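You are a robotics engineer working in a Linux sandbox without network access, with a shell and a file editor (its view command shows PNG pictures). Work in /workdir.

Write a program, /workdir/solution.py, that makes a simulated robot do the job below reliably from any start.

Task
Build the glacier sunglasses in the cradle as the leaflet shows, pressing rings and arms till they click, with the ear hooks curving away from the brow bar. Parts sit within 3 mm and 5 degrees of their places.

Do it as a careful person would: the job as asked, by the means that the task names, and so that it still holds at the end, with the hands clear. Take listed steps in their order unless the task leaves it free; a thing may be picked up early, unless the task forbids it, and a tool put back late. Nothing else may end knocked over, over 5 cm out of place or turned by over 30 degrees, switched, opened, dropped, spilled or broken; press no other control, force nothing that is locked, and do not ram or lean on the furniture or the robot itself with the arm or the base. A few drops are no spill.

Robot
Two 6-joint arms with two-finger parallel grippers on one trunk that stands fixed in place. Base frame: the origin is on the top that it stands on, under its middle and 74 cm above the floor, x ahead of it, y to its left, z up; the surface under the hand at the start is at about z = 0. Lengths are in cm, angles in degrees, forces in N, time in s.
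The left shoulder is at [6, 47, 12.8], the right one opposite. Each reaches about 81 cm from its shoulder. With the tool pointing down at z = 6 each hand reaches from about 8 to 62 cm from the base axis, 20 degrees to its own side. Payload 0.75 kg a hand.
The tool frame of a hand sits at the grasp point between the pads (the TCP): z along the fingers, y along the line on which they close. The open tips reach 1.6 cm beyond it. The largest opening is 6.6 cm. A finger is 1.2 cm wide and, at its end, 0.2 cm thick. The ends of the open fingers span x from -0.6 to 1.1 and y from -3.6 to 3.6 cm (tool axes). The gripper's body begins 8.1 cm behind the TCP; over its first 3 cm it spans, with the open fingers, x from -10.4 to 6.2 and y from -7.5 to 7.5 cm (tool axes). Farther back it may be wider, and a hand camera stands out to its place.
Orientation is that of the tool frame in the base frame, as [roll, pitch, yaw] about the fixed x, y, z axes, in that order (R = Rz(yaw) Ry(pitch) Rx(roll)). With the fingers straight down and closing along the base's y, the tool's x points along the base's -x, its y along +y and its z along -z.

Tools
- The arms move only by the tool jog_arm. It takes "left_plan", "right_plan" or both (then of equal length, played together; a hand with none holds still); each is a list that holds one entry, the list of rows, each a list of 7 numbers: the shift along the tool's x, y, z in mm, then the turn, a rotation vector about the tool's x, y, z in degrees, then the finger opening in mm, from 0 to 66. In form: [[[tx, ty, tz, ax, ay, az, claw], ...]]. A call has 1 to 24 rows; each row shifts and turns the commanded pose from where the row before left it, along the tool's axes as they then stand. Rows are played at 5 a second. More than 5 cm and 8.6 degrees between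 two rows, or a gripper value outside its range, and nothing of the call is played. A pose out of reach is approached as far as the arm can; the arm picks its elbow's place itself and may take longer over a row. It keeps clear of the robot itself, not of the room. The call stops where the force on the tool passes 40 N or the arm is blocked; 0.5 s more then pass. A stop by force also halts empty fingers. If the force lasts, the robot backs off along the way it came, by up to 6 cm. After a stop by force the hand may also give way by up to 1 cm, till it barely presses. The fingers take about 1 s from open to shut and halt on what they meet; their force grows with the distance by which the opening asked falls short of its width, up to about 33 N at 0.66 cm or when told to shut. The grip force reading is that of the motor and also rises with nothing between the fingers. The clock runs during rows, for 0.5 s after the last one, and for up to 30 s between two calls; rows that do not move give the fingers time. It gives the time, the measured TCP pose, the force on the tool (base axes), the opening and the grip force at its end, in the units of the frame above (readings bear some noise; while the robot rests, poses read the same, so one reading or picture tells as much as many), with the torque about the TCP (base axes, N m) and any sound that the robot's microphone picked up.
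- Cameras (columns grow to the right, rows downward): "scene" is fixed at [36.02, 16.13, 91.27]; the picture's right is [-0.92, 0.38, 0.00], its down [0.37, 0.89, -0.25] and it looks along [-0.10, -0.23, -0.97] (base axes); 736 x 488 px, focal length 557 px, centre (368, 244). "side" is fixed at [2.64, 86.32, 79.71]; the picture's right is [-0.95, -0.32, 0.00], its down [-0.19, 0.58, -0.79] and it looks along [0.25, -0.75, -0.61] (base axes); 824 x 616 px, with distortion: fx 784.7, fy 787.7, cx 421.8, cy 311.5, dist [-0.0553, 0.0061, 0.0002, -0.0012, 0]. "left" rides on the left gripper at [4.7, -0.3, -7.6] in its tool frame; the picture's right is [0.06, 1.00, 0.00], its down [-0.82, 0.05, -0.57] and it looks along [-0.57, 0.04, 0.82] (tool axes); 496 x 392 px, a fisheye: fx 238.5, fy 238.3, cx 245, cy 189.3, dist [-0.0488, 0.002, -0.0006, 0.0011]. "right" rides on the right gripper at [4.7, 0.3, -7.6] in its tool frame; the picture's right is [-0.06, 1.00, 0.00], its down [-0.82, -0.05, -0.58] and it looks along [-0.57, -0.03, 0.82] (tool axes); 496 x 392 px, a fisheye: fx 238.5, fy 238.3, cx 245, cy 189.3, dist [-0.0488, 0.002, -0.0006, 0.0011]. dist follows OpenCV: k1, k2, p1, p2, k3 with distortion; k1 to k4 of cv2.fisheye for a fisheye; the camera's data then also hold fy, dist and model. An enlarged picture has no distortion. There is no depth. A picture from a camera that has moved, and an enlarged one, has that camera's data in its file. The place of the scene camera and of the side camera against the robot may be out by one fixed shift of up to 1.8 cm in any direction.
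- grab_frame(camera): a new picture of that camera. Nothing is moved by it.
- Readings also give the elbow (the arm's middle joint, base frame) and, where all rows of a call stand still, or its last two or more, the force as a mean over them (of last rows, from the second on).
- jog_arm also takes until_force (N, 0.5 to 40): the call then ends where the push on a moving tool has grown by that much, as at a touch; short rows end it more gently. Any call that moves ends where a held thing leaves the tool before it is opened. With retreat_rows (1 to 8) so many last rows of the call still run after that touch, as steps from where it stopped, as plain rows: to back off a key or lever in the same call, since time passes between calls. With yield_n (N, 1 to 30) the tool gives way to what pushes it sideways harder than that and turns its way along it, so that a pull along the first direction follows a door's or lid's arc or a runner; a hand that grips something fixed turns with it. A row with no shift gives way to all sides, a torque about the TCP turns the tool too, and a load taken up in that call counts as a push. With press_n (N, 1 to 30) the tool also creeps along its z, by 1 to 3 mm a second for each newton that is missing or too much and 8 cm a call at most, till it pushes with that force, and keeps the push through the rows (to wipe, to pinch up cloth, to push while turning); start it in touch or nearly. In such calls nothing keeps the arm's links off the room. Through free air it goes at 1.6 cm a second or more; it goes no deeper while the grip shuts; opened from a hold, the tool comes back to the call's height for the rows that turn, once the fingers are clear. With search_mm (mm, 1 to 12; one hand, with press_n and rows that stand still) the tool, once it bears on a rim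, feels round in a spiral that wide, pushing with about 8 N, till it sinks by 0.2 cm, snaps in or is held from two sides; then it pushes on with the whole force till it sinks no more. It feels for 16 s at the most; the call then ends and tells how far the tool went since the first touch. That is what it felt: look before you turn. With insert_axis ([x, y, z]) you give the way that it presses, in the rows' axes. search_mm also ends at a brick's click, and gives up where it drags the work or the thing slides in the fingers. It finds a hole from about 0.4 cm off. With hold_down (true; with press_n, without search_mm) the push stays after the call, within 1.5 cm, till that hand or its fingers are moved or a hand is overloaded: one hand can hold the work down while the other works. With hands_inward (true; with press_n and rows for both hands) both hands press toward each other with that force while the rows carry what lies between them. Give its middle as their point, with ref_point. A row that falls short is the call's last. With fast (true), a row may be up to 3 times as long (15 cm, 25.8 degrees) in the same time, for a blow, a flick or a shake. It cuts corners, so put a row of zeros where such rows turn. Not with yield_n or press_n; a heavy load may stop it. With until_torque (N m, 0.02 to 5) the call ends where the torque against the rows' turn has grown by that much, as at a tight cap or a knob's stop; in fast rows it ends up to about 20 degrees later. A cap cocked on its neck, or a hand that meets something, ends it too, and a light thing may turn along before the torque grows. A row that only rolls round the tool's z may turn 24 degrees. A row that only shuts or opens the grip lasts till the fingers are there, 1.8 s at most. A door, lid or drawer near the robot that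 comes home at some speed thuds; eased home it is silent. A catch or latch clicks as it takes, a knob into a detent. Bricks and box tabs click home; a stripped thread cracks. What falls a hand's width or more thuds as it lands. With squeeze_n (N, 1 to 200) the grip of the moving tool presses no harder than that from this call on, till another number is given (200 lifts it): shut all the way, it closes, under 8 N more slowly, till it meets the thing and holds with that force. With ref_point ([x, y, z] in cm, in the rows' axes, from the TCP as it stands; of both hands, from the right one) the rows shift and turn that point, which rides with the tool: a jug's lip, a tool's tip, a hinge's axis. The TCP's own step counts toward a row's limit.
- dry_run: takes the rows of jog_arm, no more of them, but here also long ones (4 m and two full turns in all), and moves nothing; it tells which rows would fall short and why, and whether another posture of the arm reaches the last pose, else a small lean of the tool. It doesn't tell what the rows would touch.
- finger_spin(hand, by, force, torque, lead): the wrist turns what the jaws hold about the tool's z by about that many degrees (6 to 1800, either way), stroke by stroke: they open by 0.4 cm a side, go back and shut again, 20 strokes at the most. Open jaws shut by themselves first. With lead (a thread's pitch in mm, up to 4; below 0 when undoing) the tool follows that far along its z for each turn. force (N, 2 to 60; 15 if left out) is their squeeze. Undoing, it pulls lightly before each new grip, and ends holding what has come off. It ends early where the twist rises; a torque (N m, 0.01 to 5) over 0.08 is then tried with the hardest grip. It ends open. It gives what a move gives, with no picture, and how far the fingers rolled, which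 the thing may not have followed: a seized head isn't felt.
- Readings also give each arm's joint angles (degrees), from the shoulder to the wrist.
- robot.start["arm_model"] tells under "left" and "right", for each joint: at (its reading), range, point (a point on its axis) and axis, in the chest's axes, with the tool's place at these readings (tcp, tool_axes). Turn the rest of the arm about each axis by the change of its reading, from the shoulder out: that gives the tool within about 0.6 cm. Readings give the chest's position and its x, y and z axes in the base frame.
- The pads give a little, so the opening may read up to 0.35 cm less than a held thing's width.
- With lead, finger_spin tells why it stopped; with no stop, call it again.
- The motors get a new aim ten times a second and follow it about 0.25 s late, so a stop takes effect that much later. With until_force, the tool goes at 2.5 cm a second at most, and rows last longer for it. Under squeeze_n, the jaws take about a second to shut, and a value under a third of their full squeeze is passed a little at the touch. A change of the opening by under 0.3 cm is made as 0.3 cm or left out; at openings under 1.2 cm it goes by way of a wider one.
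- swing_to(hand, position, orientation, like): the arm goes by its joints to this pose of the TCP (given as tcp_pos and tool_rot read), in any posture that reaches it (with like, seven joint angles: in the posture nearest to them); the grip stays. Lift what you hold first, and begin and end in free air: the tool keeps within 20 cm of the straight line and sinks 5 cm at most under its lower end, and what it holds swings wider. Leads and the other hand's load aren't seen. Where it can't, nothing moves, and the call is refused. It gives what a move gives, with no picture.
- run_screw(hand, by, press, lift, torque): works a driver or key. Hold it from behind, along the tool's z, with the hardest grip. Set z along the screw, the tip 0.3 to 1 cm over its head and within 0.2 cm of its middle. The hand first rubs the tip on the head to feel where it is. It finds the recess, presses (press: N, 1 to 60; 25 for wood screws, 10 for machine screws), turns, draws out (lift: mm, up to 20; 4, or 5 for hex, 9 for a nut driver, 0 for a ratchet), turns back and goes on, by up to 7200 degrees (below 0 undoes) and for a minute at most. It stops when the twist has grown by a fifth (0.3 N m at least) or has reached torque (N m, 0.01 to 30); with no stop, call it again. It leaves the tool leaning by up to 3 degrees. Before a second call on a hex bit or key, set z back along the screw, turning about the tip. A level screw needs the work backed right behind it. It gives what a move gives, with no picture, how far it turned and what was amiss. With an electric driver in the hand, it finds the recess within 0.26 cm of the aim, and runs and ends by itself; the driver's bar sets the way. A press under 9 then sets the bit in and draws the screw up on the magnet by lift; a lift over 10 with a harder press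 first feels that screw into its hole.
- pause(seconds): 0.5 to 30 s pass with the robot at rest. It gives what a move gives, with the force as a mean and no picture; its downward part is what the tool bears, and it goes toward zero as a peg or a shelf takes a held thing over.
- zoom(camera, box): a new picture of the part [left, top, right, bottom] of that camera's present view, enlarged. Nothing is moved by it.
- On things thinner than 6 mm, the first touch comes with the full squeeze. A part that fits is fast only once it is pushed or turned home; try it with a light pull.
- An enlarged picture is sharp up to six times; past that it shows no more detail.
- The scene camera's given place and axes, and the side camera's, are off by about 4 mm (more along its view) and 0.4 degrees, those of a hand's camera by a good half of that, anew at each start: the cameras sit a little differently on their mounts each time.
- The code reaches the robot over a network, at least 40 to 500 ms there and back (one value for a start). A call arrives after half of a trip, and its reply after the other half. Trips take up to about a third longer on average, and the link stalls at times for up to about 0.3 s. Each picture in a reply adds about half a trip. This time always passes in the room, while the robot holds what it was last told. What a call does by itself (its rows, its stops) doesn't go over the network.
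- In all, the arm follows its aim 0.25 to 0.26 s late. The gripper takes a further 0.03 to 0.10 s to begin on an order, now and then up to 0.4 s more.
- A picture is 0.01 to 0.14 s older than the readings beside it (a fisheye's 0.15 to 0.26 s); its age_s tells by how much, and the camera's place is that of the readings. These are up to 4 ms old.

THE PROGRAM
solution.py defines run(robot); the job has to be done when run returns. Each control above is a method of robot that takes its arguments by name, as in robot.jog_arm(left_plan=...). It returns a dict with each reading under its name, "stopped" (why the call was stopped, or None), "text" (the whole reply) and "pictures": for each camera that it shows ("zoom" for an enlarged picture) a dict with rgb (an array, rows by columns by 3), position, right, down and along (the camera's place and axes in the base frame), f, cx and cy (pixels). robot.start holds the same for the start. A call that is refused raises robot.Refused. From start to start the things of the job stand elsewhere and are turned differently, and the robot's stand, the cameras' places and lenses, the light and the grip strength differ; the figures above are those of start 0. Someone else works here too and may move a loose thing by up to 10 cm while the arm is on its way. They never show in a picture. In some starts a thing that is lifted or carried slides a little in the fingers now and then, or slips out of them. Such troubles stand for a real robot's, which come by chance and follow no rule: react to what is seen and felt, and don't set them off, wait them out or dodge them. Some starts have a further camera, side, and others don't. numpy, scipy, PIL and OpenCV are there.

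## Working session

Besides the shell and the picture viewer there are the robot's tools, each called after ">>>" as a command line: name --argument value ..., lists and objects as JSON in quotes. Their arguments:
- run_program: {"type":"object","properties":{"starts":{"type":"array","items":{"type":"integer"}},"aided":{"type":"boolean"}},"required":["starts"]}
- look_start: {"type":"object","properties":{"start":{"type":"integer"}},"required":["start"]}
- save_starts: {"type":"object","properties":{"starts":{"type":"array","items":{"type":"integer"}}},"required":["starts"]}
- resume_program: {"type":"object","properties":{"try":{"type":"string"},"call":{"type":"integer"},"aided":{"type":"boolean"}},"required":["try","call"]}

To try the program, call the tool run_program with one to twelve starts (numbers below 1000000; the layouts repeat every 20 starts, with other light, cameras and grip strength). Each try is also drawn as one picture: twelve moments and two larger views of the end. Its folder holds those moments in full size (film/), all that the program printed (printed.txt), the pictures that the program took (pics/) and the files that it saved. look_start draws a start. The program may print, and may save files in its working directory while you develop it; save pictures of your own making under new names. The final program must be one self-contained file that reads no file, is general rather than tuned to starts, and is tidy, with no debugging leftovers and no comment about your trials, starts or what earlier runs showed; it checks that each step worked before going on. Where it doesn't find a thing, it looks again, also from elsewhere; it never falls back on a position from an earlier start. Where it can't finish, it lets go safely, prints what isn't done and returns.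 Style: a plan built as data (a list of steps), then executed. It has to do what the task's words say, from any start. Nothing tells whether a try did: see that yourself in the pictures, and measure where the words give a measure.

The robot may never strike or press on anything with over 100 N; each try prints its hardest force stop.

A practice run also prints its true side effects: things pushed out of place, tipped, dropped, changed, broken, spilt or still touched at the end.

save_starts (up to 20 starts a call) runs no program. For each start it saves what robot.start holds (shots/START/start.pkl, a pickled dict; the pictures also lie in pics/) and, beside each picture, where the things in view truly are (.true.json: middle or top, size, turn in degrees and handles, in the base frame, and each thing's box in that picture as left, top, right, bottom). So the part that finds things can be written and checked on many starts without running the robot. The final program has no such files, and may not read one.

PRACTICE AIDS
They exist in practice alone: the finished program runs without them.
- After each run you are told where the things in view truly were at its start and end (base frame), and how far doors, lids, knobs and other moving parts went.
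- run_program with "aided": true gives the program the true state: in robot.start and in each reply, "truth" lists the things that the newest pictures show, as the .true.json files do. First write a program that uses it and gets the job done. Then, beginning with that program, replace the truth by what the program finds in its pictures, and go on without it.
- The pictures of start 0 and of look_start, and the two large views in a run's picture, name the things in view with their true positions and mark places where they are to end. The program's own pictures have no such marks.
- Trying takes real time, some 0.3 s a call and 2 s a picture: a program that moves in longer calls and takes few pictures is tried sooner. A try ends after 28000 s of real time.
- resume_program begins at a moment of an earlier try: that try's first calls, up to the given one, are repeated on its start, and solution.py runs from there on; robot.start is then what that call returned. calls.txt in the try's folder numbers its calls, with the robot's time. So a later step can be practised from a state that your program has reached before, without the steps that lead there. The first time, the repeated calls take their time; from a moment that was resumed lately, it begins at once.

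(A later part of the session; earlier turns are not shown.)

```bash
cd /workdir && cat src/c_*.py src/d_*.py src/e_*.py
```

```text
# ---------------------------------------------------------------------------
# Seeing: fit the outlines of the shapes to the edges in the pictures
# ---------------------------------------------------------------------------

DARK = 12.0    # added to colours before their logarithm is taken
# How far (cm) a seen edge may lie off a shape's edge; reflections blur those of the cradle's block and mat.
EDGE_ERROR = np.array([0.15 if material in ('chrome', 'mat') else 0.012 for material in MATERIALS])


@dataclass(eq=False)
class Body:
    """A shape at a pose, given in the frame of its parent, with the covariance of that pose."""
    name: str
    shape: Shape = None
    local: np.ndarray = field(default_factory=pose)
    parent: 'Body' = None
    matched: bool = True
    doubt: np.ndarray = field(default_factory=lambda: 1e-8 * np.eye(6))
    pivot: np.ndarray = field(default_factory=pose)    # the frame, in its own, in which it shifts and turns
    freedom: object = 1.0                              # how freely, along and about each axis
    fast: bool = False                                 # it has clicked into its parent
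    missed: int = 0                                    # looks on end that should have shown it, and did not

    @property
    def T(self):
        return self.local if self.parent is None else self.parent.T @ self.local

    @property
    def middle(self):
        return apply(self.T, self.shape.middle)

    def put(self, T, parent=None, pivot=None, freedom=1.0):
        self.parent, self.freedom, self.missed = parent, freedom, 0
        self.local = T if parent is None else inv(parent.T) @ T
        self.pivot = pose(self.shape.middle) if pivot is None else pivot

    def lineage(self):
        return [self] + ([] if self.parent is None else self.parent.lineage())

    def loosen(self, shift, degrees, afresh=False):
        """Allow for unseen motion."""
        A = adjoint(self.pivot) * np.repeat([shift, np.radians(degrees)], 3) * self.freedom
        self.doubt = A @ A.T + (0 if afresh else self.doubt)


class Shot:
    """A picture, taken by a camera that is a Body (x right, y down, z ahead)."""

    def __init__(self, picture, camera):
        self.camera = camera
        self.screens = []    # bodies that stood in its view, but have moved on since
        self.rgb = picture['rgb'].astype(np.float32)
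        self.size = np.array(self.rgb.shape[1::-1])
        self.f = np.array([picture['f'], picture.get('fy', picture['f'])])
        self.centre = np.array([picture['cx'], picture['cy']]) - 0.5
        self.fisheye = picture['dist'] if picture.get('model') == 'fisheye' else None

    def bend(self, a):
        return a * np.polyval([*self.fisheye[::-1], 1], a * a)

    def project(self, P):
        """Pixels of points that are given in the camera's frame."""
        if self.fisheye is None:
            return self.centre + self.f * P[..., :2] / np.maximum(P[..., 2:], 1e-3)
        r = np.maximum(np.linalg.norm(P[..., :2], axis=-1, keepdims=True), 1e-9)
        return self.centre + self.f * P[..., :2] / r * self.bend(np.minimum(np.arctan2(r, P[..., 2:]), 1.5))

    def rays(self, uv):
        """Unit rays of pixels, in the camera's frame."""
        xy = (uv - self.centre) / self.f
        if self.fisheye is None:
            return unit(np.concatenate([xy, np.ones_like(xy[..., :1])], axis=-1))
        table = np.linspace(0, 1.5, 300)
        a = np.interp(np.linalg.norm(xy, axis=-1, keepdims=True), self.bend(table), table)
        return np.concatenate([unit(xy) * np.sin(a), np.cos(a)], axis=-1)

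    def pixels(self, P):
        return self.project(apply(inv(self.camera.T), P))

    def shows(self, uv, margin=3):
        inside = ((uv > margin) & (uv < self.size - 1 - margin)).all(-1)
        if self.fisheye is not None:
            inside &= np.linalg.norm(uv - self.centre, axis=-1) < self.size[0] / 2 - 5 - margin
        return inside

    def colours(self, uv):
        uv = uv.astype(np.float32)
        return cv2.remap(self.rgb, uv[..., 0], uv[..., 1], cv2.INTER_LINEAR, borderMode=cv2.BORDER_REPLICATE)

    def cast(self, bodies, uv):
        """What the pixels should show: distance, number of the body, and material."""
        rays, C = self.rays(uv), self.camera.T
        depth, number = np.full(len(uv), np.inf), np.full(len(uv), -1)
        material = np.full(len(uv), MATERIALS.index('room'))
        for k, body in enumerate(bodies):
            V = inv(body.T) @ C
            d, piece = body.shape.cast(V[:3, 3], rays @ V[:3, :3].T)
            nearer = d < depth
            depth[nearer], number[nearer] = d[nearer], k
            material[nearer] = body.shape.material[piece[nearer]]
        return depth, number, material


def edge_weights():
    """For each pair of materials, weights on log colour that make their step about 1."""
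    logs = np.log(np.array([COLOURS[m] for m in MATERIALS]) + DARK)
    shade = np.array([SHADE.get(m, 0.3) for m in MATERIALS])
    weights = np.zeros((len(logs), len(logs), 3))
    for a, b in itertools.permutations(range(len(logs)), 2):
        step = logs[a] - logs[b]
        w = np.linalg.solve(0.012 * np.eye(3) + shade[a] ** 2 + shade[b] ** 2, step)
        if w @ step > 2.0:
            weights[a, b] = w / (w @ step)
    return weights


EDGE_WEIGHTS = edge_weights()


def outline_samples(shot, body, bodies, spacing):
    """Points on the visible outline of a body, with the colour step expected across each."""
    shape, V = body.shape, inv(shot.camera.T) @ body.T
    edges = shape.outline(inv(V)[:3, 3])
    A, B = (apply(V, shape.corners[edges[:, i]]) for i in (0, 1))
    sweep = np.arccos(np.clip((unit(A) * unit(B)).sum(1), -1, 1))
    wanted = np.minimum(sweep * shot.f[0] / spacing, 400)
    count = np.diff(np.floor(np.cumsum(np.r_[0.5, wanted]))).astype(int)
    e = np.repeat(np.arange(len(edges)), count)
    s = (np.arange(len(e)) - np.repeat(np.cumsum(count) - count, count) + 0.5) / count[e]
    P = A[e] + s[:, None] * (B - A)[e]
    uv = shot.project(P)
    keep = shot.shows(uv, 5) & (P[:, 2] > 0.5)
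    e, P, uv = e[keep], P[keep], uv[keep]
    along = unit(shot.project(P + 0.01 * unit(B - A)[e]) - uv)
    normal = np.c_[along[:, 1], -along[:, 0]]
    inward = shot.project(P + 0.01 * unit(apply(V, shape.centre[edges[e, 2]]) - P)) - uv
    normal *= np.where((normal * inward).sum(1) > 0, -1, 1)[:, None]
    probes = uv + np.array([-2.0, -0.1, 0.1, 2.5])[:, None, None] * normal
    depth, number, material = (a.reshape(4, -1) for a in shot.cast(bodies + shot.screens, probes.reshape(-1, 2)))
    weights = EDGE_WEIGHTS[material[1], material[2]]
    keep = ((number[1] == bodies.index(body)) & (depth[1] > np.linalg.norm(P, axis=1) - 0.6)
            & (material[1] == shape.material[edges[e, 2]]) & (material[0] == material[1])
            & (material[2] == material[3]) & weights.any(1))
    return dict(P=apply(inv(V), P[keep]), normal=normal[keep], weights=weights[keep],
                error=EDGE_ERROR[material[1, keep]])


def find_edges(shot, uv, normal, weights, reach):
    """Offset (px) along each normal of the best matching edge within reach; nan where none is."""
    n = int(np.ceil(reach.max())) + 4
    t = np.arange(-n, n + 1)
    along = np.c_[-normal[:, 1], normal[:, 0]]
    line = uv[:, None] + t[:, None] * normal[:, None]
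    colour = sum(shot.colours(line + k * along[:, None]) for k in (-2, -1, 0, 1, 2)) / 5
    level = np.einsum('ntc,nc->nt', np.log(colour + DARK), weights)
    step = (level[:, :-4] + level[:, 1:-3] - level[:, 3:-1] - level[:, 4:]) / 2
    t = t[2:-2]
    peak = np.zeros(step.shape, bool)
    peak[:, 1:-1] = (step[:, 1:-1] >= step[:, :-2]) & (step[:, 1:-1] > step[:, 2:]) & (step[:, 1:-1] > 0.2)
    peak &= (np.abs(t) <= reach[:, None] + 0.5) & shot.shows(line[:, 2:-2])
    score = np.where(peak, np.minimum(step, 0.8) * np.exp(-0.7 * (t / reach[:, None]) ** 2), 0)
    best = np.clip(score.argmax(1), 2, len(t) - 3)
    window = colour[np.arange(len(uv))[:, None], best[:, None] + np.arange(-2, 7).clip(-1, 5)[1:-1]]
    rise = np.diff(window, axis=1)
    rise = np.maximum(np.einsum('ntc,nc->nt', rise, window[:, -2] - window[:, 1]), 0) ** 2
    offset = t[best] + (rise @ (np.arange(6) - 2.5)) / np.maximum(rise.sum(1), 1e-9)
    return np.where(score.max(1) > 0, offset, np.nan)


def residual_rows(shot, body, samples, free):
    """Pixels of the samples, and how their offsets change with the free poses and with place."""
    P = apply(body.T, samples['P'])
    uv = shot.pixels(P)
    slope = np.einsum('knj,nj->nk', shot.pixels(P + 1e-3 * np.eye(3)[:, None]) - uv, samples['normal']) * 1e3
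    J = np.zeros((len(P), 6 * len(free)))
    moved, seeing = body.lineage(), shot.camera.lineage()
    for k, other in enumerate(free):
        sign = (other in moved) - (other in seeing)
        if sign:
            T = other.T
            J[:, 6 * k:6 * k + 6] = sign * np.c_[slope @ T[:3, :3], np.cross(P - T[:3, 3], slope) @ T[:3, :3]]
    return uv, J, slope


@dataclass
class Fit:
    """The outcome of a fit: for each body, how many samples were looked for and were found."""
    shots: list
    sought: Counter = field(default_factory=Counter)
    found: Counter = field(default_factory=Counter)

    def share(self, body):
        return self.found[body] / max(self.sought[body], 1)

    def sees(self, body, share=0.5, least=15):
        return self.found[body] >= least and self.share(body) >= share

    @property
    def hits(self):
        return sum(self.found.values())

    @property
    def overall(self):
        return self.hits / max(sum(self.sought.values()), 1)


def fit(shots, bodies, free, rounds=7, spacing=9):
    """Move the free bodies, within their doubts, till the outlines lie on the pictures' edges."""
    before = [body.local for body in free]
    doubt = block_diag(*[body.doubt for body in free])
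    prior, d = np.linalg.inv(doubt), np.zeros(len(doubt))
    for stage in range(rounds):
        if stage in (0, 2, rounds - 2):
            groups = [(shot, body, outline_samples(shot, body, bodies, spacing)) for shot in shots for body in bodies
                      if body.matched and set(free) & {*body.lineage(), *shot.camera.lineage()}]
            groups = [group for group in groups if len(group[2]['P'])]
        targets = []
        for shot, body, samples in groups:
            uv, J, slope = residual_rows(shot, body, samples, free)
            floor = np.hypot(0.45, samples['error'] * np.linalg.norm(slope, axis=1))
            reach = np.clip(2.5 * np.sqrt(((J @ doubt) * J).sum(1)), 2 + 2 * floor, 70)
            offset = find_edges(shot, uv, samples['normal'], samples['weights'], reach)
            targets.append(((uv * samples['normal']).sum(1) + offset, floor, reach))
        for narrow in (0.5, 0.2, 0.08):
            H, g, result = prior.copy(), -prior @ d, Fit(shots)
            for (shot, body, samples), (target, floor, reach) in zip(groups, targets):
                uv, J, _ = residual_rows(shot, body, samples, free)
                miss = np.nan_to_num(target - (uv * samples['normal']).sum(1), nan=1e3)
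                scale = np.maximum(floor, narrow * reach)
                w = (1 + (miss / scale / 2) ** 2) ** -2 / scale ** 2 / 4
                H += J.T @ (w[:, None] * J)
                g += J.T @ (w * miss)
                result.sought[body] += len(miss)
                result.found[body] += int((np.abs(miss) < 2.5 * floor).sum())
            d = d + np.linalg.solve(H, g)
            for body, T, step in zip(free, before, d.reshape(-1, 6)):
                body.local = T @ twist(step)
        after = np.linalg.inv(H)
        doubt = 0.25 * doubt + after
    for k, body in enumerate(free):
        body.doubt = after[6 * k:6 * k + 6, 6 * k:6 * k + 6]
    return result


def refit(shots, bodies, part, hints=(), guesses=()):
    """Fit one part afresh from where it is, from round about and from other poses (in its parent's frame).

    The best fit is kept; of fits that are about as good, one from a hint; if all are bad, none.
    """
    random, spread = np.random.default_rng(0), np.repeat([0.2, np.radians(5)], 3) * part.freedom
    nearby = [part.local @ part.pivot @ twist(random.normal(0, spread)) @ inv(part.pivot) for _ in range(6)]
    fits = [(8, part.local, part.doubt, Fit(shots))]
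    for starts, favour, plays in (([part.local, *hints], 1.08, (0.1, 0.05)), (nearby, 1, (0.12, 0.05)),
                                  (guesses, 1, (0.3, 0.15, 0.05))):
        for start in starts:
            part.local = start
            for play in plays:
                part.loosen(play, 25 * play, afresh=True)
                seen = fit(shots, bodies, [part])
            fits.append((favour * seen.hits * seen.overall, part.local, part.doubt, seen))
    _, part.local, part.doubt, seen = max(fits, key=lambda found: found[0])
    return seen
# ---------------------------------------------------------------------------
# Kinematics of one arm
# ---------------------------------------------------------------------------

JOINTS = [0, 1, 3, 4, 5, 6]    # waist, shoulder, elbow, forearm roll, wrist pitch, wrist roll


class Chain:
    """Joint angles (radians) to the tool's pose in the base frame, and back."""

    def __init__(self, start, side):
        model, chest = start['arm_model'][side], np.array(start['chest position'])
        self.zero = np.radians(model['at'])[JOINTS]
        self.limits = np.radians(model['range'])[JOINTS]
        self.points = np.array(model['point'])[JOINTS] + chest
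        self.axes = unit(np.array(model['axis'])[JOINTS])
        self.tool = pose(np.array(model['tcp']) + chest, nearest_rotation(np.array(model['tool_axes']).T))
        self.wrist = apply(inv(self.tool), self.points[4])
        self.span = sum(np.linalg.norm(self.points[a] - self.points[b]) for a, b in ((1, 2), (2, 4)))

    def links(self, q):
        """How far each link has moved from where the model gives it."""
        T, moved = pose(), []
        for point, axis, angle in zip(self.points, self.axes, q - self.zero):
            R = rot(axis * angle)
            T = T @ pose(point - R @ point, R)
            moved.append(T)
        return np.array(moved)

    def forward(self, q):
        return self.links(q)[-1] @ self.tool

    def jacobian(self, q):
        """The tool's pose, and its shift and turn (base axes) for each joint."""
        links = self.links(q)
        T = links[-1] @ self.tool
        axes = np.einsum('nij,nj->ni', links[:, :3, :3], self.axes)
        points = np.einsum('nij,nj->ni', links[:, :3, :3], self.points) + links[:, :3, 3]
        return T, np.hstack([np.cross(axes, T[:3, 3] - points), axes]).T

    def forearm(self, q):
        """A frame at the wrist whose z points away from the elbow."""
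        link = self.links(q)[2]
        along, across = unit(self.points[4] - self.points[2]), self.axes[2]
        return link @ pose(self.points[4], np.column_stack([across, np.cross(along, across), along]))

    def guess(self, T):
        """Joint angles with the elbow up and the wrist bent down, as they would be if the axes met exactly."""
        shoulder, elbow, wrist = self.points[[1, 2, 4]]
        upper, fore, reach = elbow - shoulder, wrist - elbow, apply(T, self.wrist) - shoulder
        cosine = (reach @ reach - upper @ upper - fore @ fore) / np.sqrt(4 * (upper @ upper) * (fore @ fore))
        change, R = np.zeros(6), np.eye(3)
        change[2] = np.arccos(np.clip(cosine, -1, 1)) - swing(self.axes[2], upper, fore)
        bent = upper + rot(change[2] * self.axes[2]) @ fore
        across, along = self.tool[:3, 0], self.tool[:3, 2]
        for k, rest, goal in ((0, wrist - shoulder, reach), (1, bent, reach), (2, None, None),
                              (3, along, T[:3, 2]), (4, along, T[:3, 2]), (5, across, T[:3, 0])):
            if rest is not None:
                change[k] = swing(self.axes[k], rest, R.T @ goal)
            R = R @ rot(change[k] * self.axes[k])
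        return (self.zero + change + np.pi) % (2 * np.pi) - np.pi

    def inverse(self, T, near=None):
        """The joint angles for a pose; None if there are none."""
        if np.linalg.norm(apply(T, self.wrist) - self.points[1]) > self.span - 0.1:
            return None
        q = self.guess(T) if near is None else near.copy()
        for _ in range(30):
            F, J = self.jacobian(q)
            miss = np.r_[T[:3, 3] - F[:3, 3], rotvec(T[:3, :3] @ F[:3, :3].T)]
            step = np.linalg.solve(J.T @ J + 1e-6 * np.eye(6), J.T @ miss)
            q += step * 0.5 / max(0.5, np.abs(step).max())
            if np.abs(step).max() < 3e-4:
                return q
        return None

    def strain(self, q):
        """How awkward a posture is: 0 at ease, infinite near a limit or a stretched-out joint."""
        if q is None:
            return np.inf
        room = np.degrees(np.minimum(q - self.limits[:, 0], self.limits[:, 1] - q))
        _, _, elbow, roll, pitch, _ = np.degrees(q)
        if room.min() < 7 or elbow < 21 or pitch < 14 or abs(roll) > 135:
            return np.inf
        return (max(0, 45 - elbow) / 10) ** 2 + (max(0, 35 - pitch) / 15) ** 2 + (roll / 110) ** 2
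# ---------------------------------------------------------------------------
# One hand: its commands, its readings, its camera and where it truly is
# ---------------------------------------------------------------------------

WIDEST = 6.6

# Spreads of what parts a hand from its readings: the base's pose in the world, an offset
# in each joint, and a rest in the tool's frame that fades as the posture changes.
MOUNT_SPREAD = np.r_[1.5, 1.5, 0.15, np.radians([0.2, 0.2, 1.5])]
OFFSET_SPREAD = np.radians([1.0, 1.0, 1.0, 2.5, 2.5, 2.5])
REST_SPREAD = np.r_[np.full(3, 0.12), np.radians(np.full(3, 0.5))]
REST_FADES = np.radians(60)


class Trouble(Exception):
    """Something did not go as it should; the step may be tried again."""


def read_pose(reply, side):
    angles = reply[side + '_tool_rot']
    return pose(reply[side + '_tcp_pos'], Rotation.from_euler('xyz', angles, degrees=True).as_matrix())


def camera_pose(picture):
    axes = np.column_stack([picture['right'], picture['down'], picture['along']])
    return pose(picture['position'], nearest_rotation(axes))


class Hand:
    def __init__(self, robot, side):
        self.robot, self.side = robot, side
        self.chain = Chain(robot.start, side)
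        self.aim = read_pose(robot.start, side)
        self.q = np.radians(robot.start[side + '_joint angles'])[JOINTS]
        self.opening = self.width = WIDEST
        self.clicks = 0
        self.poised = False
        self.held, self.held_width = None, 0.0
        self.anchor(pose())
        self.tool = Body('tool')
        self.camera = Body('camera', None, inv(self.aim) @ camera_pose(robot.start['pictures'][side]), self.tool)
        self.first_shot = Shot(robot.start['pictures'][side], self.camera)
        self.partner = None
        self.fingers = [Body(name, SHAPES[name], parent=self.tool, matched=False) for name in ('finger+', 'finger-')]
        self.palm = Body('palm', SHAPES['palm'], parent=self.tool, matched=False)
        self.forearm = Body('forearm', SHAPES['forearm'], matched=False)
        self.bodies = self.fingers + [self.palm, self.forearm]
        self.absorb(robot.start)

    @property
    def base(self):
        return self.mount @ twist(self.errors[:6])

    @property
    def bereft(self):
        """Whether the fingers have closed past the width of what they should hold."""
        return self.held is not None and self.width < max(self.held_width - 0.25, 0.12)

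    def true_pose(self, q, errors=None):
        e = self.errors if errors is None else errors
        return self.mount @ twist(e[:6]) @ self.chain.forward(q + e[6:12]) @ twist(e[12:])

    def joints(self, T, near=None):
        """The joint readings at which the tool truly has the pose T; None if it is out of reach."""
        q = self.chain.inverse(inv(self.base) @ T @ inv(twist(self.errors[12:])), near)
        return None if q is None else q - self.errors[6:12]

    def outline_at(self, q, width):
        """The shapes of the hand and its forearm, and their poses, in a posture."""
        T = self.true_pose(q)
        poses = [T @ pose((0, s * width / 2, 0)) for s in BOTH] + [T, self.base @ self.chain.forearm(q)]
        return list(zip([body.shape for body in self.bodies], poses))

    def absorb(self, reply):
        """Take in new readings. The joint angles are coarse, and are refined by the tool's pose."""
        self.width, self.force = reply[self.side + '_grip_width'], np.array(reply[self.side + '_ft_force'])
        self.push = self.force[2]
        coarse = np.radians(reply[self.side + '_joint angles'])[JOINTS]
        q = self.chain.inverse(read_pose(reply, self.side), coarse)
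        q = coarse if q is None else q
        keep = np.r_[np.ones(12), np.full(6, np.exp(-np.linalg.norm(q - self.q) / REST_FADES))]
        self.errors = self.errors * keep
        self.doubt = self.doubt * np.outer(keep, keep)
        self.doubt[12:, 12:] += np.diag(REST_SPREAD ** 2 * (1.005 - keep[12:] ** 2))
        self.q = q
        self.tool.local = self.true_pose(q)
        self.forearm.local = self.base @ self.chain.forearm(q)
        for finger, s in zip(self.fingers, BOTH):
            finger.local = pose((0, s * self.width / 2, 0))

    def take_in(self, reply):
        for hand in (self, self.partner):
            hand.absorb(reply)
            hand.clicks += len(re.findall(r'heard: .*(?:snap|click)', reply['text']))

    def anchor(self, board):
        """Start afresh from a rough pose of the board in the base frame."""
        self.mount = inv(board)
        self.errors = np.zeros(18)
        self.doubt = np.diag(np.r_[MOUNT_SPREAD, OFFSET_SPREAD, 2 * REST_SPREAD] ** 2)

    def sensitivity(self):
        back = inv(self.true_pose(self.q))
        return np.column_stack([untwist(back @ self.true_pose(self.q, self.errors + 1e-4 * e)) * 1e4
                                for e in np.eye(18)])

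    def expect(self):
        """Set the tool's pose and doubt to what the readings tell."""
        H = self.sensitivity()
        self.tool.local, self.tool.doubt = self.true_pose(self.q), H @ self.doubt @ H.T

    def learn(self):
        """Correct the errors by the pose and doubt that the pictures gave the tool."""
        H = self.sensitivity()
        before = H @ self.doubt @ H.T
        gain = self.doubt @ H.T @ np.linalg.inv(before)
        for _ in range(4):
            self.errors = self.errors + gain @ untwist(inv(self.true_pose(self.q)) @ self.tool.T)
        self.doubt = self.doubt - gain @ (before - self.tool.doubt) @ gain.T

    def shot(self, focus=None, radius=None):
        """A whole picture, or an enlarged one of what lies within radius of the point focus."""
        if focus is None:
            picture = self.robot.grab_frame(camera=self.side)['pictures'][self.side]
        else:
            whole = self.first_shot
            half = whole.f[0] * np.arctan2(radius, np.linalg.norm(focus - self.camera.T[:3, 3]))
            half = np.clip(half, 42, 150)
            u, v = np.clip(whole.pixels(np.asarray(focus)), half, whole.size - half)
            box_ = [int(u - half), int(v - half), int(u + half), int(v + half)]
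            picture = self.robot.zoom(camera=self.side, box=box_)['pictures']['zoom']
        return Shot(picture, self.camera)

    def play(self, aims, opening=None, **options):
        """Send the aims (base frame) as rows. Gives the reason for a stop, or None."""
        self.poised = False
        if opening is not None:
            self.opening = float(np.clip(opening, 0, WIDEST))
        aims = [T for A, B in zip([self.aim] + aims, aims) for T in line(A, B, 3.3)]
        for first in range(0, len(aims), 24):
            rows, aim = [], self.aim
            for T in aims[first:first + 24]:
                d = untwist(inv(aim) @ T)
                shift, angles = (10 * d[:3]).round(1), np.degrees(d[3:]).round(2)
                rows.append([*shift.tolist(), *angles.tolist(), 10 * self.opening])
                aim = aim @ twist(np.r_[shift / 10, np.radians(angles)])
            reply = self.robot.jog_arm(**{self.side + '_plan': [rows]}, **options)
            self.aim = aim
            self.take_in(reply)
            if reply['stopped']:
                self.aim = read_pose(reply, self.side)
                return reply['stopped']
        return None

    def correction(self, T, point=(0, 0, 0), share=1.0):
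        """The aim, changed by what the tool lacks to have the pose T; point is given in its frame."""
        q = self.joints(T, self.q)
        if q is None:
            raise Trouble('a pose is out of reach')
        now, goal = self.chain.forward(self.q), self.chain.forward(q)
        R = rot(share * rotvec(goal[:3, :3] @ now[:3, :3].T)) @ self.aim[:3, :3]
        at = apply(self.aim, point) + share * (apply(goal, point) - apply(now, point))
        return pose(at - R @ np.asarray(point, float), R)
```

```bash
cd /workdir && cat src/g_*.py src/h_*.py
```

```text
# ---------------------------------------------------------------------------
# Moving: long ways through free air, and short ones with care
# ---------------------------------------------------------------------------

# How far (degrees) each joint's aim can lie below and above its reading in free air.
FREE_LAG = np.radians([[-0.4, -1.9, -1.0, -0.7, -1.0, -0.7], [0.4, 0.9, 1.0, 0.7, 1.0, 0.7]])
SAG = 0.5        # cm by which the aim is kept above a way, as the arm hangs below it
BERTH = 1.3      # cm of room kept on long ways
RUN_UP = 1.8     # cm of slow way in which the joints take up their play
TOUCH = 7.5      # N of upward force that the reading passes only when the tool has met something
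STIFFNESS = 13   # N by which it grows for each cm that the aim then gains on the tool
MOST_LEAD = 4.0  # cm by which the aim may ever gain on the tool


def check(hand, stopped):
    """Raise the trouble that a move's stop or the fingers' width tells of."""
    for each in (hand, hand.partner):
        if each.bereft:
            raise Trouble(f'the {each.held.name} slipped out of the {each.side} hand')
    if stopped:
        raise Trouble(f'the {hand.side} hand was stopped: {stopped}')


def sweep(hand, a, b):
    """Postures from a to b, evenly in the joints and close enough together for rows."""
    coarse = [hand.true_pose(q) for q in np.linspace(a, b, 7)]
    distance, angle = np.max([gap(A, B) for A, B in zip(coarse, coarse[1:])], axis=0) * 6
    return list(np.linspace(a, b, 1 + max(1, int(np.ceil(max(distance / 2.2, angle / 7)))))[1:])


def straight(hand, a, b):
    """Postures from a to b that keep the tool on a straight line."""
    postures = [hand.joints(T, a) for T in line(hand.true_pose(a), hand.true_pose(b), 1.5)]
    return sweep(hand, a, b) if any(q is None for q in postures) else postures


def raised(hand, q, height, backward):
    """A posture with the tool at least at that height: straight up or back along the fingers, as it can be reached."""
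    T = hand.true_pose(q)
    rise, up = height - T[2, 3], T[:3, 2] / min(T[2, 2], -0.5) if backward else Z
    inward = unit((apply(hand.base, hand.chain.points[1]) - T[:3, 3]) * (1, 1, 0))
    for pull in (0, 0.2, 0.4, 0.8, 1.4) if rise > 0.5 else ():
        above = hand.joints(shifted(T, rise * (up + pull * inward)), q)
        if np.isfinite(hand.chain.strain(above)):
            return above
    return q


def roundabout(hand, goal, free):
    """Legs found by growing a tree of random steps from each end till the two can be joined."""
    random, trees = np.random.default_rng(0), ([[hand.q]], [[goal]])
    for k in range(600):
        tree, other = trees[k % 2], trees[1 - k % 2]
        way = tree[random.integers(len(tree))]
        T, size = hand.true_pose(way[-1]), random.uniform(0.3, 1)
        T = shifted(T, size * random.normal((0, 0, 4), 5)) @ pose(R=rot(size * random.normal(0, 0.25, 3)))
        q = hand.joints(T, way[-1])
        if np.isfinite(hand.chain.strain(q)) and free(sweep(hand, way[-1], q)):
            tree.append(way + [q])
            rest = min(other, key=lambda w: np.abs(w[-1] - q)[:3].sum() + 0.1 * random.random())
            if free(sweep(hand, q, rest[-1])):
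                stops = (tree[-1] + rest[::-1])[::1 - 2 * (k % 2)]
                return [sweep(hand, a, b) for a, b in zip(stops, stops[1:])]
    return None


def find_way(scene, hand, goal):
    """Legs (lists of postures) that lead low to the goal without touching anything; None if none do."""
    ends = [(hand.true_pose(q)[:3, 3], scene.room(hand, q) - 0.1) for q in (hand.q, goal)]

    def free(postures, berth=BERTH):
        for q in postures:
            at = hand.true_pose(q)[:3, 3]
            if scene.room(hand, q) < min(berth, *[room + 0.15 * np.linalg.norm(at - end) for end, room in ends]):
                return False
        return True

    low = min(end[2] for end, _ in ends)
    for rise, backward in itertools.product((0, 2, 4, 7, 10, 14, 18, 23, 29), (False, True)):
        stops = [hand.q, *[raised(hand, q, low + rise, backward) for q in (hand.q, goal)], goal]
        legs = [way(hand, a, b) for way, a, b in zip((straight, sweep, straight), stops, stops[1:]) if a is not b]
        if all(map(free, legs)):
            return legs
    return roundabout(hand, goal, lambda postures: free(postures, 0.7 * BERTH))


def travel(scene, hand, T):
    goal = hand.joints(T)
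    legs = None if goal is None else find_way(scene, hand, goal)
    if legs is None:
        raise Trouble(f'there is no free way for the {hand.side} hand')
    for leg in legs:
        aims = [shifted(hand.chain.forward(q), SAG * Z) for q in leg]
        check(hand, hand.play(aims + aims[-1:]))
        aimed = hand.chain.inverse(hand.aim, hand.q)
        if aimed is not None:
            hand.aim = hand.chain.forward(hand.q + np.clip(aimed - hand.q, *FREE_LAG))


def nudge(hand, T, stride):
    """Move the aim by what the tool lacks to have the pose T."""
    check(hand, hand.play(line(hand.aim, hand.correction(T), stride)))


def lack(hand, T, point=(0, 0, 0), back=Z):
    """What a point of the tool lacks to be where it is at the pose T: sideways, backward, and the angle."""
    miss = apply(T, point) - apply(hand.tool.T, point)
    return np.linalg.norm(np.cross(miss, back)), miss @ back, gap(hand.tool.T, T)[1]


def settle(hand, T, within=0.1, height=0.15, point=(0, 0, 0), back=Z, tries=7):
    """Come in on the pose T by the same slow way, each time aiming off by what was missed.

    Friction then holds every joint back alike, so a move that goes on from here keeps its line.
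    """
    for attempt in range(tries):
        aside, ahead, angle = lack(hand, T, point, back)
        if hand.poised and aside < within and abs(ahead) < height and angle < 1.0:
            return True
        share = 1.0 if attempt < 2 else max(0.45, 1.5 / attempt) if aside < 0.15 else 0.9
        aim = hand.correction(T, point, share)
        top = shifted(aim, RUN_UP * hand.base[:3, :3].T @ back)
        way_out, way_in = line(hand.aim, top, 0.45), line(top, aim, 0.13)
        for aims in [way_out + way_in] if len(way_out + way_in) <= 24 else [way_out, way_in]:
            check(hand, hand.play(aims))
        if hand.push > TOUCH + 3:
            raise Trouble(f'something holds the {hand.side} hand up')
        hand.poised = True
    aside, ahead, _ = lack(hand, T, point, back)
    return aside < within and abs(ahead) < height


def advance(hand, way, distance, step=0.25, firm=TOUCH, track=None):
    """Go so far along a way, by the readings, steering toward the line through the pose track if one is given.

    Tells whether the tool got there, and did not halt under the force firm.
    """
    start, aimed, gone = hand.tool.T[:3, 3], 0.0, 0.0
    while gone < distance - 0.04:
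        T, more = hand.tool.T, np.clip(distance - gone, 0.4 * step, step)
        if track is not None:
            T = blend(T, shifted(track, (T - track)[:3, 3] @ way * way), 0.6)
        nudge(hand, shifted(T, more * way), 0.08 if way[2] < 0 else 0.25)
        aimed, before, gone = aimed + more, gone, (hand.tool.T[:3, 3] - start) @ way
        if aimed - gone > MOST_LEAD or hand.push > firm and gone - before < 0.6 * more:
            return False
    return True


def ease(hand):
    """Take back the force with which the tool presses down."""
    if hand.push > 5:
        nudge(hand, shifted(hand.tool.T, (hand.push - 4) / STIFFNESS * Z), 0.15)


def draw(hand, distance, way=Z, step=0.7):
    """Draw the tool out along a straight line."""
    if not advance(hand, way, distance, step, np.inf, hand.tool.T):
        raise Trouble(f'something holds the {hand.side} hand down')


def extricate(scene, hand):
    """Draw the hand on till it and what it holds are clear of everything."""
    for _ in range(8):
        if scene.room(hand, hand.q) > 0.25:
            return
        draw(hand, 1.5, Z if hand.held else -hand.tool.T[:3, 2])


def set_opening(hand, opening, **options):
    poised = hand.poised
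    hand.play([hand.aim] * 2, opening, **options)
    hand.poised = poised


def spread(scene, hand):
    """Open the empty fingers as far as gives them the most room."""
    best = scene.room(hand, hand.q), hand.opening
    for opening in np.arange(WIDEST, hand.opening, -0.4)[::-1]:
        room = scene.room(hand, hand.q, opening)
        if room < best[0] - 0.1:
            break
        best = max(best[0], room), opening
    if best[1] > hand.opening:
        set_opening(hand, best[1])


def vantage(scene, hand, focus, across=None, size=1.0, unlike=()):
    """A free pose with a clear view of the focus, if need be across another line of sight."""
    offers = []
    for yaw, lean, distance in itertools.product(range(0, 360, 20), (0, 20, 35, 50), (7, 10, 14, 19)):
        T = pose(focus, tool_axes(yaw, lean)) @ pose((0, 0, -distance - size))
        sight = unit(focus - apply(T, hand.camera.local[:3, 3]))
        slant = 0 if across is None else 4 * (sight @ across) ** 2
        offers.append((distance / 10 + slant + sum(3 * max(0, sight @ u) ** 8 for u in unlike), T))
    best, others = (np.inf, None), [body for body in scene.bodies() if body not in hand.bodies]
    for cost, T in sorted(offers, key=lambda offer: offer[0]):
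        if cost > best[0]:
            break
        q = hand.joints(T)
        cost += hand.chain.strain(q)
        if cost < best[0] and scene.room(hand, q, WIDEST, within=2.5) > 2.0:
            eye = apply(T, hand.camera.local[:3, 3])
            if scene.in_sight(eye, focus, min(size, 1.5), others):
                best = cost, T
    return best[1]
# ---------------------------------------------------------------------------
# Grasps, and routes by which a part gets to its place
# ---------------------------------------------------------------------------

BACK_OFF = 3.5    # cm from which a grasp is approached, and to which the hand withdraws
DETOUR = 4.0      # cost of setting a part down on its way, or of passing it to the other hand
LAY_DOWN = [(-12, 6), (-12, -6)]    # bare table in front of the board
MEET = np.array([-13.0, 0.0, 15.0])    # where the hands meet; higher up if they face each other


@dataclass(eq=False)
class Grasp:
    """The tool's pose in a part's frame, the part's width between the pads, and their squeeze (N)."""
    pose: np.ndarray
    width: float
    cost: float = 0.0
    squeeze: float = 15.0
    spare: float = 1.2    # cm by which the fingers open wider than the part
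    feel: bool = False    # the fingertips go down till they touch
    flat: bool = False    # the pads lie on flat faces, and so set the part square to them
    short: float = 0.0    # cm above a seat at which the part may be let go if the fingers get no farther

    @property
    def freedom(self):
        return np.array([1, 0.1, 1, 0.08, 1, 0.08] if self.flat else [1, 0.5, 1, 1, 1, 1])

    @property
    def opening(self):
        return min(WIDEST, self.width + self.spare)

    @property
    def wide(self):
        return min(WIDEST, self.width + 2.4 * BERTH)


def pinches(at, width, bite, yaws, leans, cost=0.0, **how):
    """Grasps whose pads meet the point at, bite (cm) from their ends, closing across each yaw."""
    return [Grasp(pose(at, tool_axes(yaw, lean)) @ pose((-0.07, 0, bite - FINGERTIP)), width,
                  cost + (lean / 45) ** 2 + (lean < 0), **how) for yaw in yaws for lean in leans]


def nips(at, width, rest, yaws, leans=(0, 12, 24, 36, -12, -24)):
    """Grasps of a lying part by the very ends of the fingers, which reach down to the point at."""
    return [Grasp(pose(R=rest.T) @ pose(rest @ at + 0.53 * abs(np.sin(np.radians(lean))) * Z, tool_axes(yaw, lean))
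                  @ pose((-0.07, 0, -FINGERTIP)), width, 2.0 + (lean / 25) ** 2, 8.0, feel=True)
            for yaw in yaws for lean in leans]


def from_below(grasps):
    """The same grasps for a part that lies overturned; their points are given as it then lies."""
    return [replace(grasp, pose=pose(R=OVERTURNED) @ grasp.pose) for grasp in grasps]


def rim_pinches(z):
    """Grasps across either rim of the frame, at the height z."""
    return [grasp for s in BOTH for skew in (0, 15, -15, 35, 50)
            for grasp in pinches((0, s * RIM_Y, z), 5.5, 0.33, (s * skew + 90, s * skew - 90), (0, 12, 24, -12),
                                 abs(skew) / 15, squeeze=25.0)]


ACROSS_X, ACROSS_Y, ALL_ROUND = (90, -90), (0, 180), range(0, 360, 20)
LEANS = (0, 15, 28, 40, 52, -20, -40)
SIDES = {1: FLAT, -1: FLAT.T}
HOOK_NIPS = [(-1.1, 3.88, 0.53, 30), (-1.63, 4.1, 0.49, 15), (-0.29, 3.08, 0.59, 60), (0, 0.7, 0.86, 90)]
GRASPS = {
    'frame': rim_pinches(0.35) + from_below(rim_pinches(-0.2)),
    'lens': pinches((0, 0, 0.1), 4.5, 0.25, ALL_ROUND, (0, 12, 24)) + nips((0, 0, 0), 4.5, UPRIGHT, ALL_ROUND, (0,)),
    'ring': (pinches((0, 0, 0.42), 5.28, 0.27, ALL_ROUND, (0, 12, 24))
             + nips((0, 0, 0.33), 4.56, OVERTURNED, ALL_ROUND, (0,))),
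    'arm': (pinches((0, 0, 4.2), 0.39, 0.8, ACROSS_Y, LEANS, squeeze=33.0, spare=1.4, flat=True)
            + pinches((0, 0, 4.2), 0.89, 0.8, ACROSS_X, LEANS, 1.5, squeeze=33.0, flat=True)
            + [g for s in BOTH for g in nips((0, -0.19 * s, 1.8), 0.89, SIDES[s], ACROSS_X)]),
    'shield': (pinches((0, 0, 2.3), 0.9, 0.6, ACROSS_Y, LEANS, flat=True)
               + pinches((0, 0, 2.55), 0.9, 0.35, ACROSS_Y, LEANS, 1.2, spare=0.55, flat=True)
               + [g for s in BOTH for g in nips((0, 0.11 * s, 0.7), 1.39, SIDES[s], ACROSS_X)]),
    'hook': (pinches((0, 0, 1.4), 0.65, 0.6, ACROSS_Y, LEANS, flat=True)
             + pinches((0, 0, 1.3), 0.86, 0.5, ACROSS_X, (40, 52, -40), 0.8)
             + [g for s in BOTH for x, z, width, yaw in HOOK_NIPS
                for g in nips((x, -0.3 * s, z), width, SIDES[s], (yaw * s, 180 + yaw * s))]),
}
# Fingertips that pass just over the rim and meet a lens that is perched on it.
LENS_SWEEPS = pinches((0, 0, RIM_TOP - LIP_TOP + 0.03), 4.5, 0.0, range(0, 360, 10), (0,), spare=1.7)
# Hard grips for pulling apart the frame and a lens that is wedged in it.
LENS_TUGS = pinches((0, 0, 0.1), 4.5, 0.6, range(0, 360, 10), (0, 12, 24, 36), squeeze=33.0)
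SOCKET_HOLDS = {s: pinches((SOCKET_X, s * SOCKET_Y, 1), 1.0, 0.3, ACROSS_Y, (0, 10, -10), squeeze=33.0) for s in BOTH}
# For each part: the turns about its upright axis that leave it as it was, how much an error
# in that turn weighs against a tilt, and how far (cm) it is lifted straight up when taken.
SAME = {'frame': (0,), 'lens': ALL_ROUND, 'ring': ALL_ROUND, 'arm': (0, 180), 'shield': (0, 180), 'hook': (0,)}
YAW_WEIGHT = {'frame': 1, 'lens': 0, 'ring': 0, 'arm': 1, 'shield': 1, 'hook': 2}
LIFT = {'frame': 1.5, 'lens': 1.0, 'ring': 1.0, 'arm': 3.3, 'shield': 2.0, 'hook': 1.8}


@dataclass(eq=False)
class Seat:
    """A place for a part in a host's frame, which it enters from mouth (cm) above."""
    host: Body
    local: np.ndarray
    mouth: float = 0.0
    drop: float = 0.0     # cm above it at which the part is let go

    def at(self, height=0.0):
        return self.host.T @ shifted(self.local, height * Z)

    @property
    def up(self):
        return self.host.T[:3, 2]


@dataclass(eq=False)
class Meeting:
    """A pose in the air at which the other hand takes a part over, and its grasp."""
    pose: np.ndarray
    grasp: Grasp


@dataclass
class Leg:
    """One carry: the hand takes the part with the grasp and brings it to a Seat or a Meeting."""
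    cost: float = np.inf
    hand: Hand = None
    grasp: Grasp = None
    end: object = None


def backed(T, distance=BACK_OFF):
    return T @ pose((0, 0, -distance))


def jaws(T, width):
    pieces = {'finger+': width / 2, 'finger-': -width / 2, 'palm': 0}
    return [(SHAPES[name], T @ pose((0, y, 0))) for name, y in pieces.items()]


def apart(one, other):
    """Least room between two hands, each given by its jaws."""
    return min(separation(a, A, b, B, 2.0) - SLACK.get(a, 0) - SLACK.get(b, 0) for a, A in one for b, B in other)


class Planner:
    """Finds the hands, grasps and halts by which one part can be taken to a seat."""

    def __init__(self, scene, part, failed=()):
        self.scene, self.part, self.known = scene, part, {}
        self.holds = [(hand, grasp) for hand in scene.hands for grasp in GRASPS[part.name]]
        self.failed = failed

    def cost(self, hand, grasp, P, rise):
        """Cost of the grasp with the part at P, where it has to move up or down by rise (cm)."""
        T = P @ grasp.pose
        key = hand.side, rise, grasp.width, (T.round(2) + 0.0).tobytes()
            self.known[key] = self.judge(hand, grasp, T, rise) if T[2, 2] < -0.45 else np.inf

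    def judge(self, hand, grasp, T, rise):
        postures = [hand.joints(T)]
        for other in (backed(T), shifted(T, rise * Z)):
            if np.isinf(hand.chain.strain(postures[-1])):
                return np.inf
            postures.append(hand.joints(other, postures[0]))
        cost = max(map(hand.chain.strain, postures))
        closest = -0.2 if grasp.feel else -0.03
        for q, least, width in zip(postures, (closest, 0.3, 0.0), (grasp.opening, grasp.wide, grasp.opening)):
            if np.isinf(cost):
                break
            room = self.scene.clearance(hand.outline_at(q, width), [self.part], 0.8)
            cost += np.inf if room < least else 0.8 - room
        return cost

    def takes(self, P, holds=None):
        """What it costs to take the part from P, for each of the holds that can."""
        lift = LIFT[self.part.name]
        costs = {(hand, grasp): grasp.cost + 1.5 * self.failed.count(grasp) + self.cost(hand, grasp, P, lift)
                 for hand, grasp in (self.holds if holds is None else holds)}
        return {hold: cost for hold, cost in costs.items() if np.isfinite(cost)}

    def best(self, P, takes, ahead):
        """The cheapest leg from P to one of the seats in ahead, which tells what each costs from there on."""
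        best = Leg()
        for (hand, grasp), first in sorted(takes.items(), key=lambda take: take[1]):
            for seat, rest in ahead.items():
                cost = first + rest + gap(P, seat.at())[1] / 180
                if cost < best.cost:
                    cost += self.cost(hand, grasp, seat.at(seat.drop + grasp.short), seat.mouth + 3.3)
                    best = Leg(cost, hand, grasp, seat) if cost < best.cost else best
        return best

    def halts(self):
        """Free seats at which the part can be left for a while."""
        part, board = self.part, self.scene.board
        seats = [Seat(board, pose(at), mouth) for at, mouth in STANDS.get(part.name, ()) if part.name != 'ring']
        rests = {'arm': [*SIDES.values()], 'hook': [*SIDES.values()], 'shield': [UPRIGHT, *SIDES.values()]}
        for rest, yaw, spot in itertools.product(rests.get(part.name, [UPRIGHT]), range(0, 360, 30), LAY_DOWN):
            R = turn(Z, yaw) @ rest
            at = np.r_[spot - (R @ part.shape.middle)[:2], -(part.shape.corners @ R[2]).min()]
            if self.scene.clearance([(part.shape, pose(at + Z, R))], [part]) > 0.5:
                seats.append(Seat(board, pose(at, R)))
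        others = [other.T[:3, 3] for other in self.scene.parts if other is not part]
        return [seat for seat in seats if all(np.linalg.norm(seat.local[:3, 3] - at) > 3 for at in others)]

    def meeting(self, hand, giving, taking):
        """Cost and pose of passing the part on from the hand's grasp to its partner's."""
        A, B = giving.pose, taking.pose
        angle = angle_between(A[:3, 2], B[:3, 2])
        if angle < 70:
            return np.inf, None
        room = min(apart(jaws(A, giving.opening), jaws(B, taking.opening)),
                   apart(jaws(A, giving.width), jaws(backed(B), taking.wide)))
        if room < 0.2 or apart(jaws(A, giving.width), jaws(B, taking.width)) < 0.1:
            return np.inf, None
        across = unit(B[:3, 2] - A[:3, 2]) * (1 if hand.side == 'left' else -1)
        down = unit(A[:3, 2] + B[:3, 2] + 1e-3 * A[:3, 0])
        best, at = (np.inf, None), MEET + np.interp(angle, (140, 160), (0, 12)) * Z
        for lean in (0, 20, 40, 60):
            P = pose(at, turn(Y, -lean) @ nearest_rotation(np.array([np.cross(down, across), across, -down])))
            cost = 1.5 * max(0.0, 0.7 - room)
            for each, T in ((hand, P @ A), (hand.partner, P @ B), (hand.partner, P @ backed(B))):
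                q = each.joints(T)
                cost += each.chain.strain(q)
                if cost < best[0] and self.scene.clearance(each.outline_at(q, WIDEST), [self.part]) < BERTH:
                    cost = np.inf
            best = (cost, P) if cost < best[0] else best
        return best

    def pass_on(self, takes, ahead, limit):
        """The cheapest leg that ends with the part in the other hand, if it costs less than limit."""
        best = Leg(limit)
        for partner, taking in self.holds:
            rest = self.best(self.part.T, {(partner, taking): taking.cost + DETOUR}, ahead).cost
            for (hand, giving), first in sorted(takes.items(), key=lambda take: take[1]):
                if hand is not partner and first + rest < best.cost:
                    cost, P = self.meeting(hand, giving, taking)
                    if first + rest + cost < best.cost:
                        best = Leg(first + rest + cost, hand, giving, Meeting(P, taking))
        return best

    def first_leg(self, goals, holder=None):
        """The first leg of the cheapest route to one of the goals (seats, each with a cost)."""
        if holder is None:
            takes = self.takes(self.part.T)
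        else:
            takes = {(holder, Grasp(inv(self.part.local), holder.held_width, short=0.35)): 0.0}
        best = self.best(self.part.T, takes, goals)
        if best.cost > DETOUR + 1.5 + min(takes.values(), default=np.inf):
            ahead = dict(goals)
            useful = [hold for hold in self.holds if self.best(self.part.T, {hold: 0.0}, goals).hand]
            for seat in self.halts():
                ahead[seat] = DETOUR + self.best(seat.at(), self.takes(seat.at(), useful), goals).cost
            best = self.best(self.part.T, takes, ahead)
            passing = self.pass_on(takes, ahead, best.cost)
            best = passing if passing.hand else best
            if best.hand is None and holder is None:
                best = self.best(self.part.T, takes, dict.fromkeys(ahead, 0.0))
        return best
```

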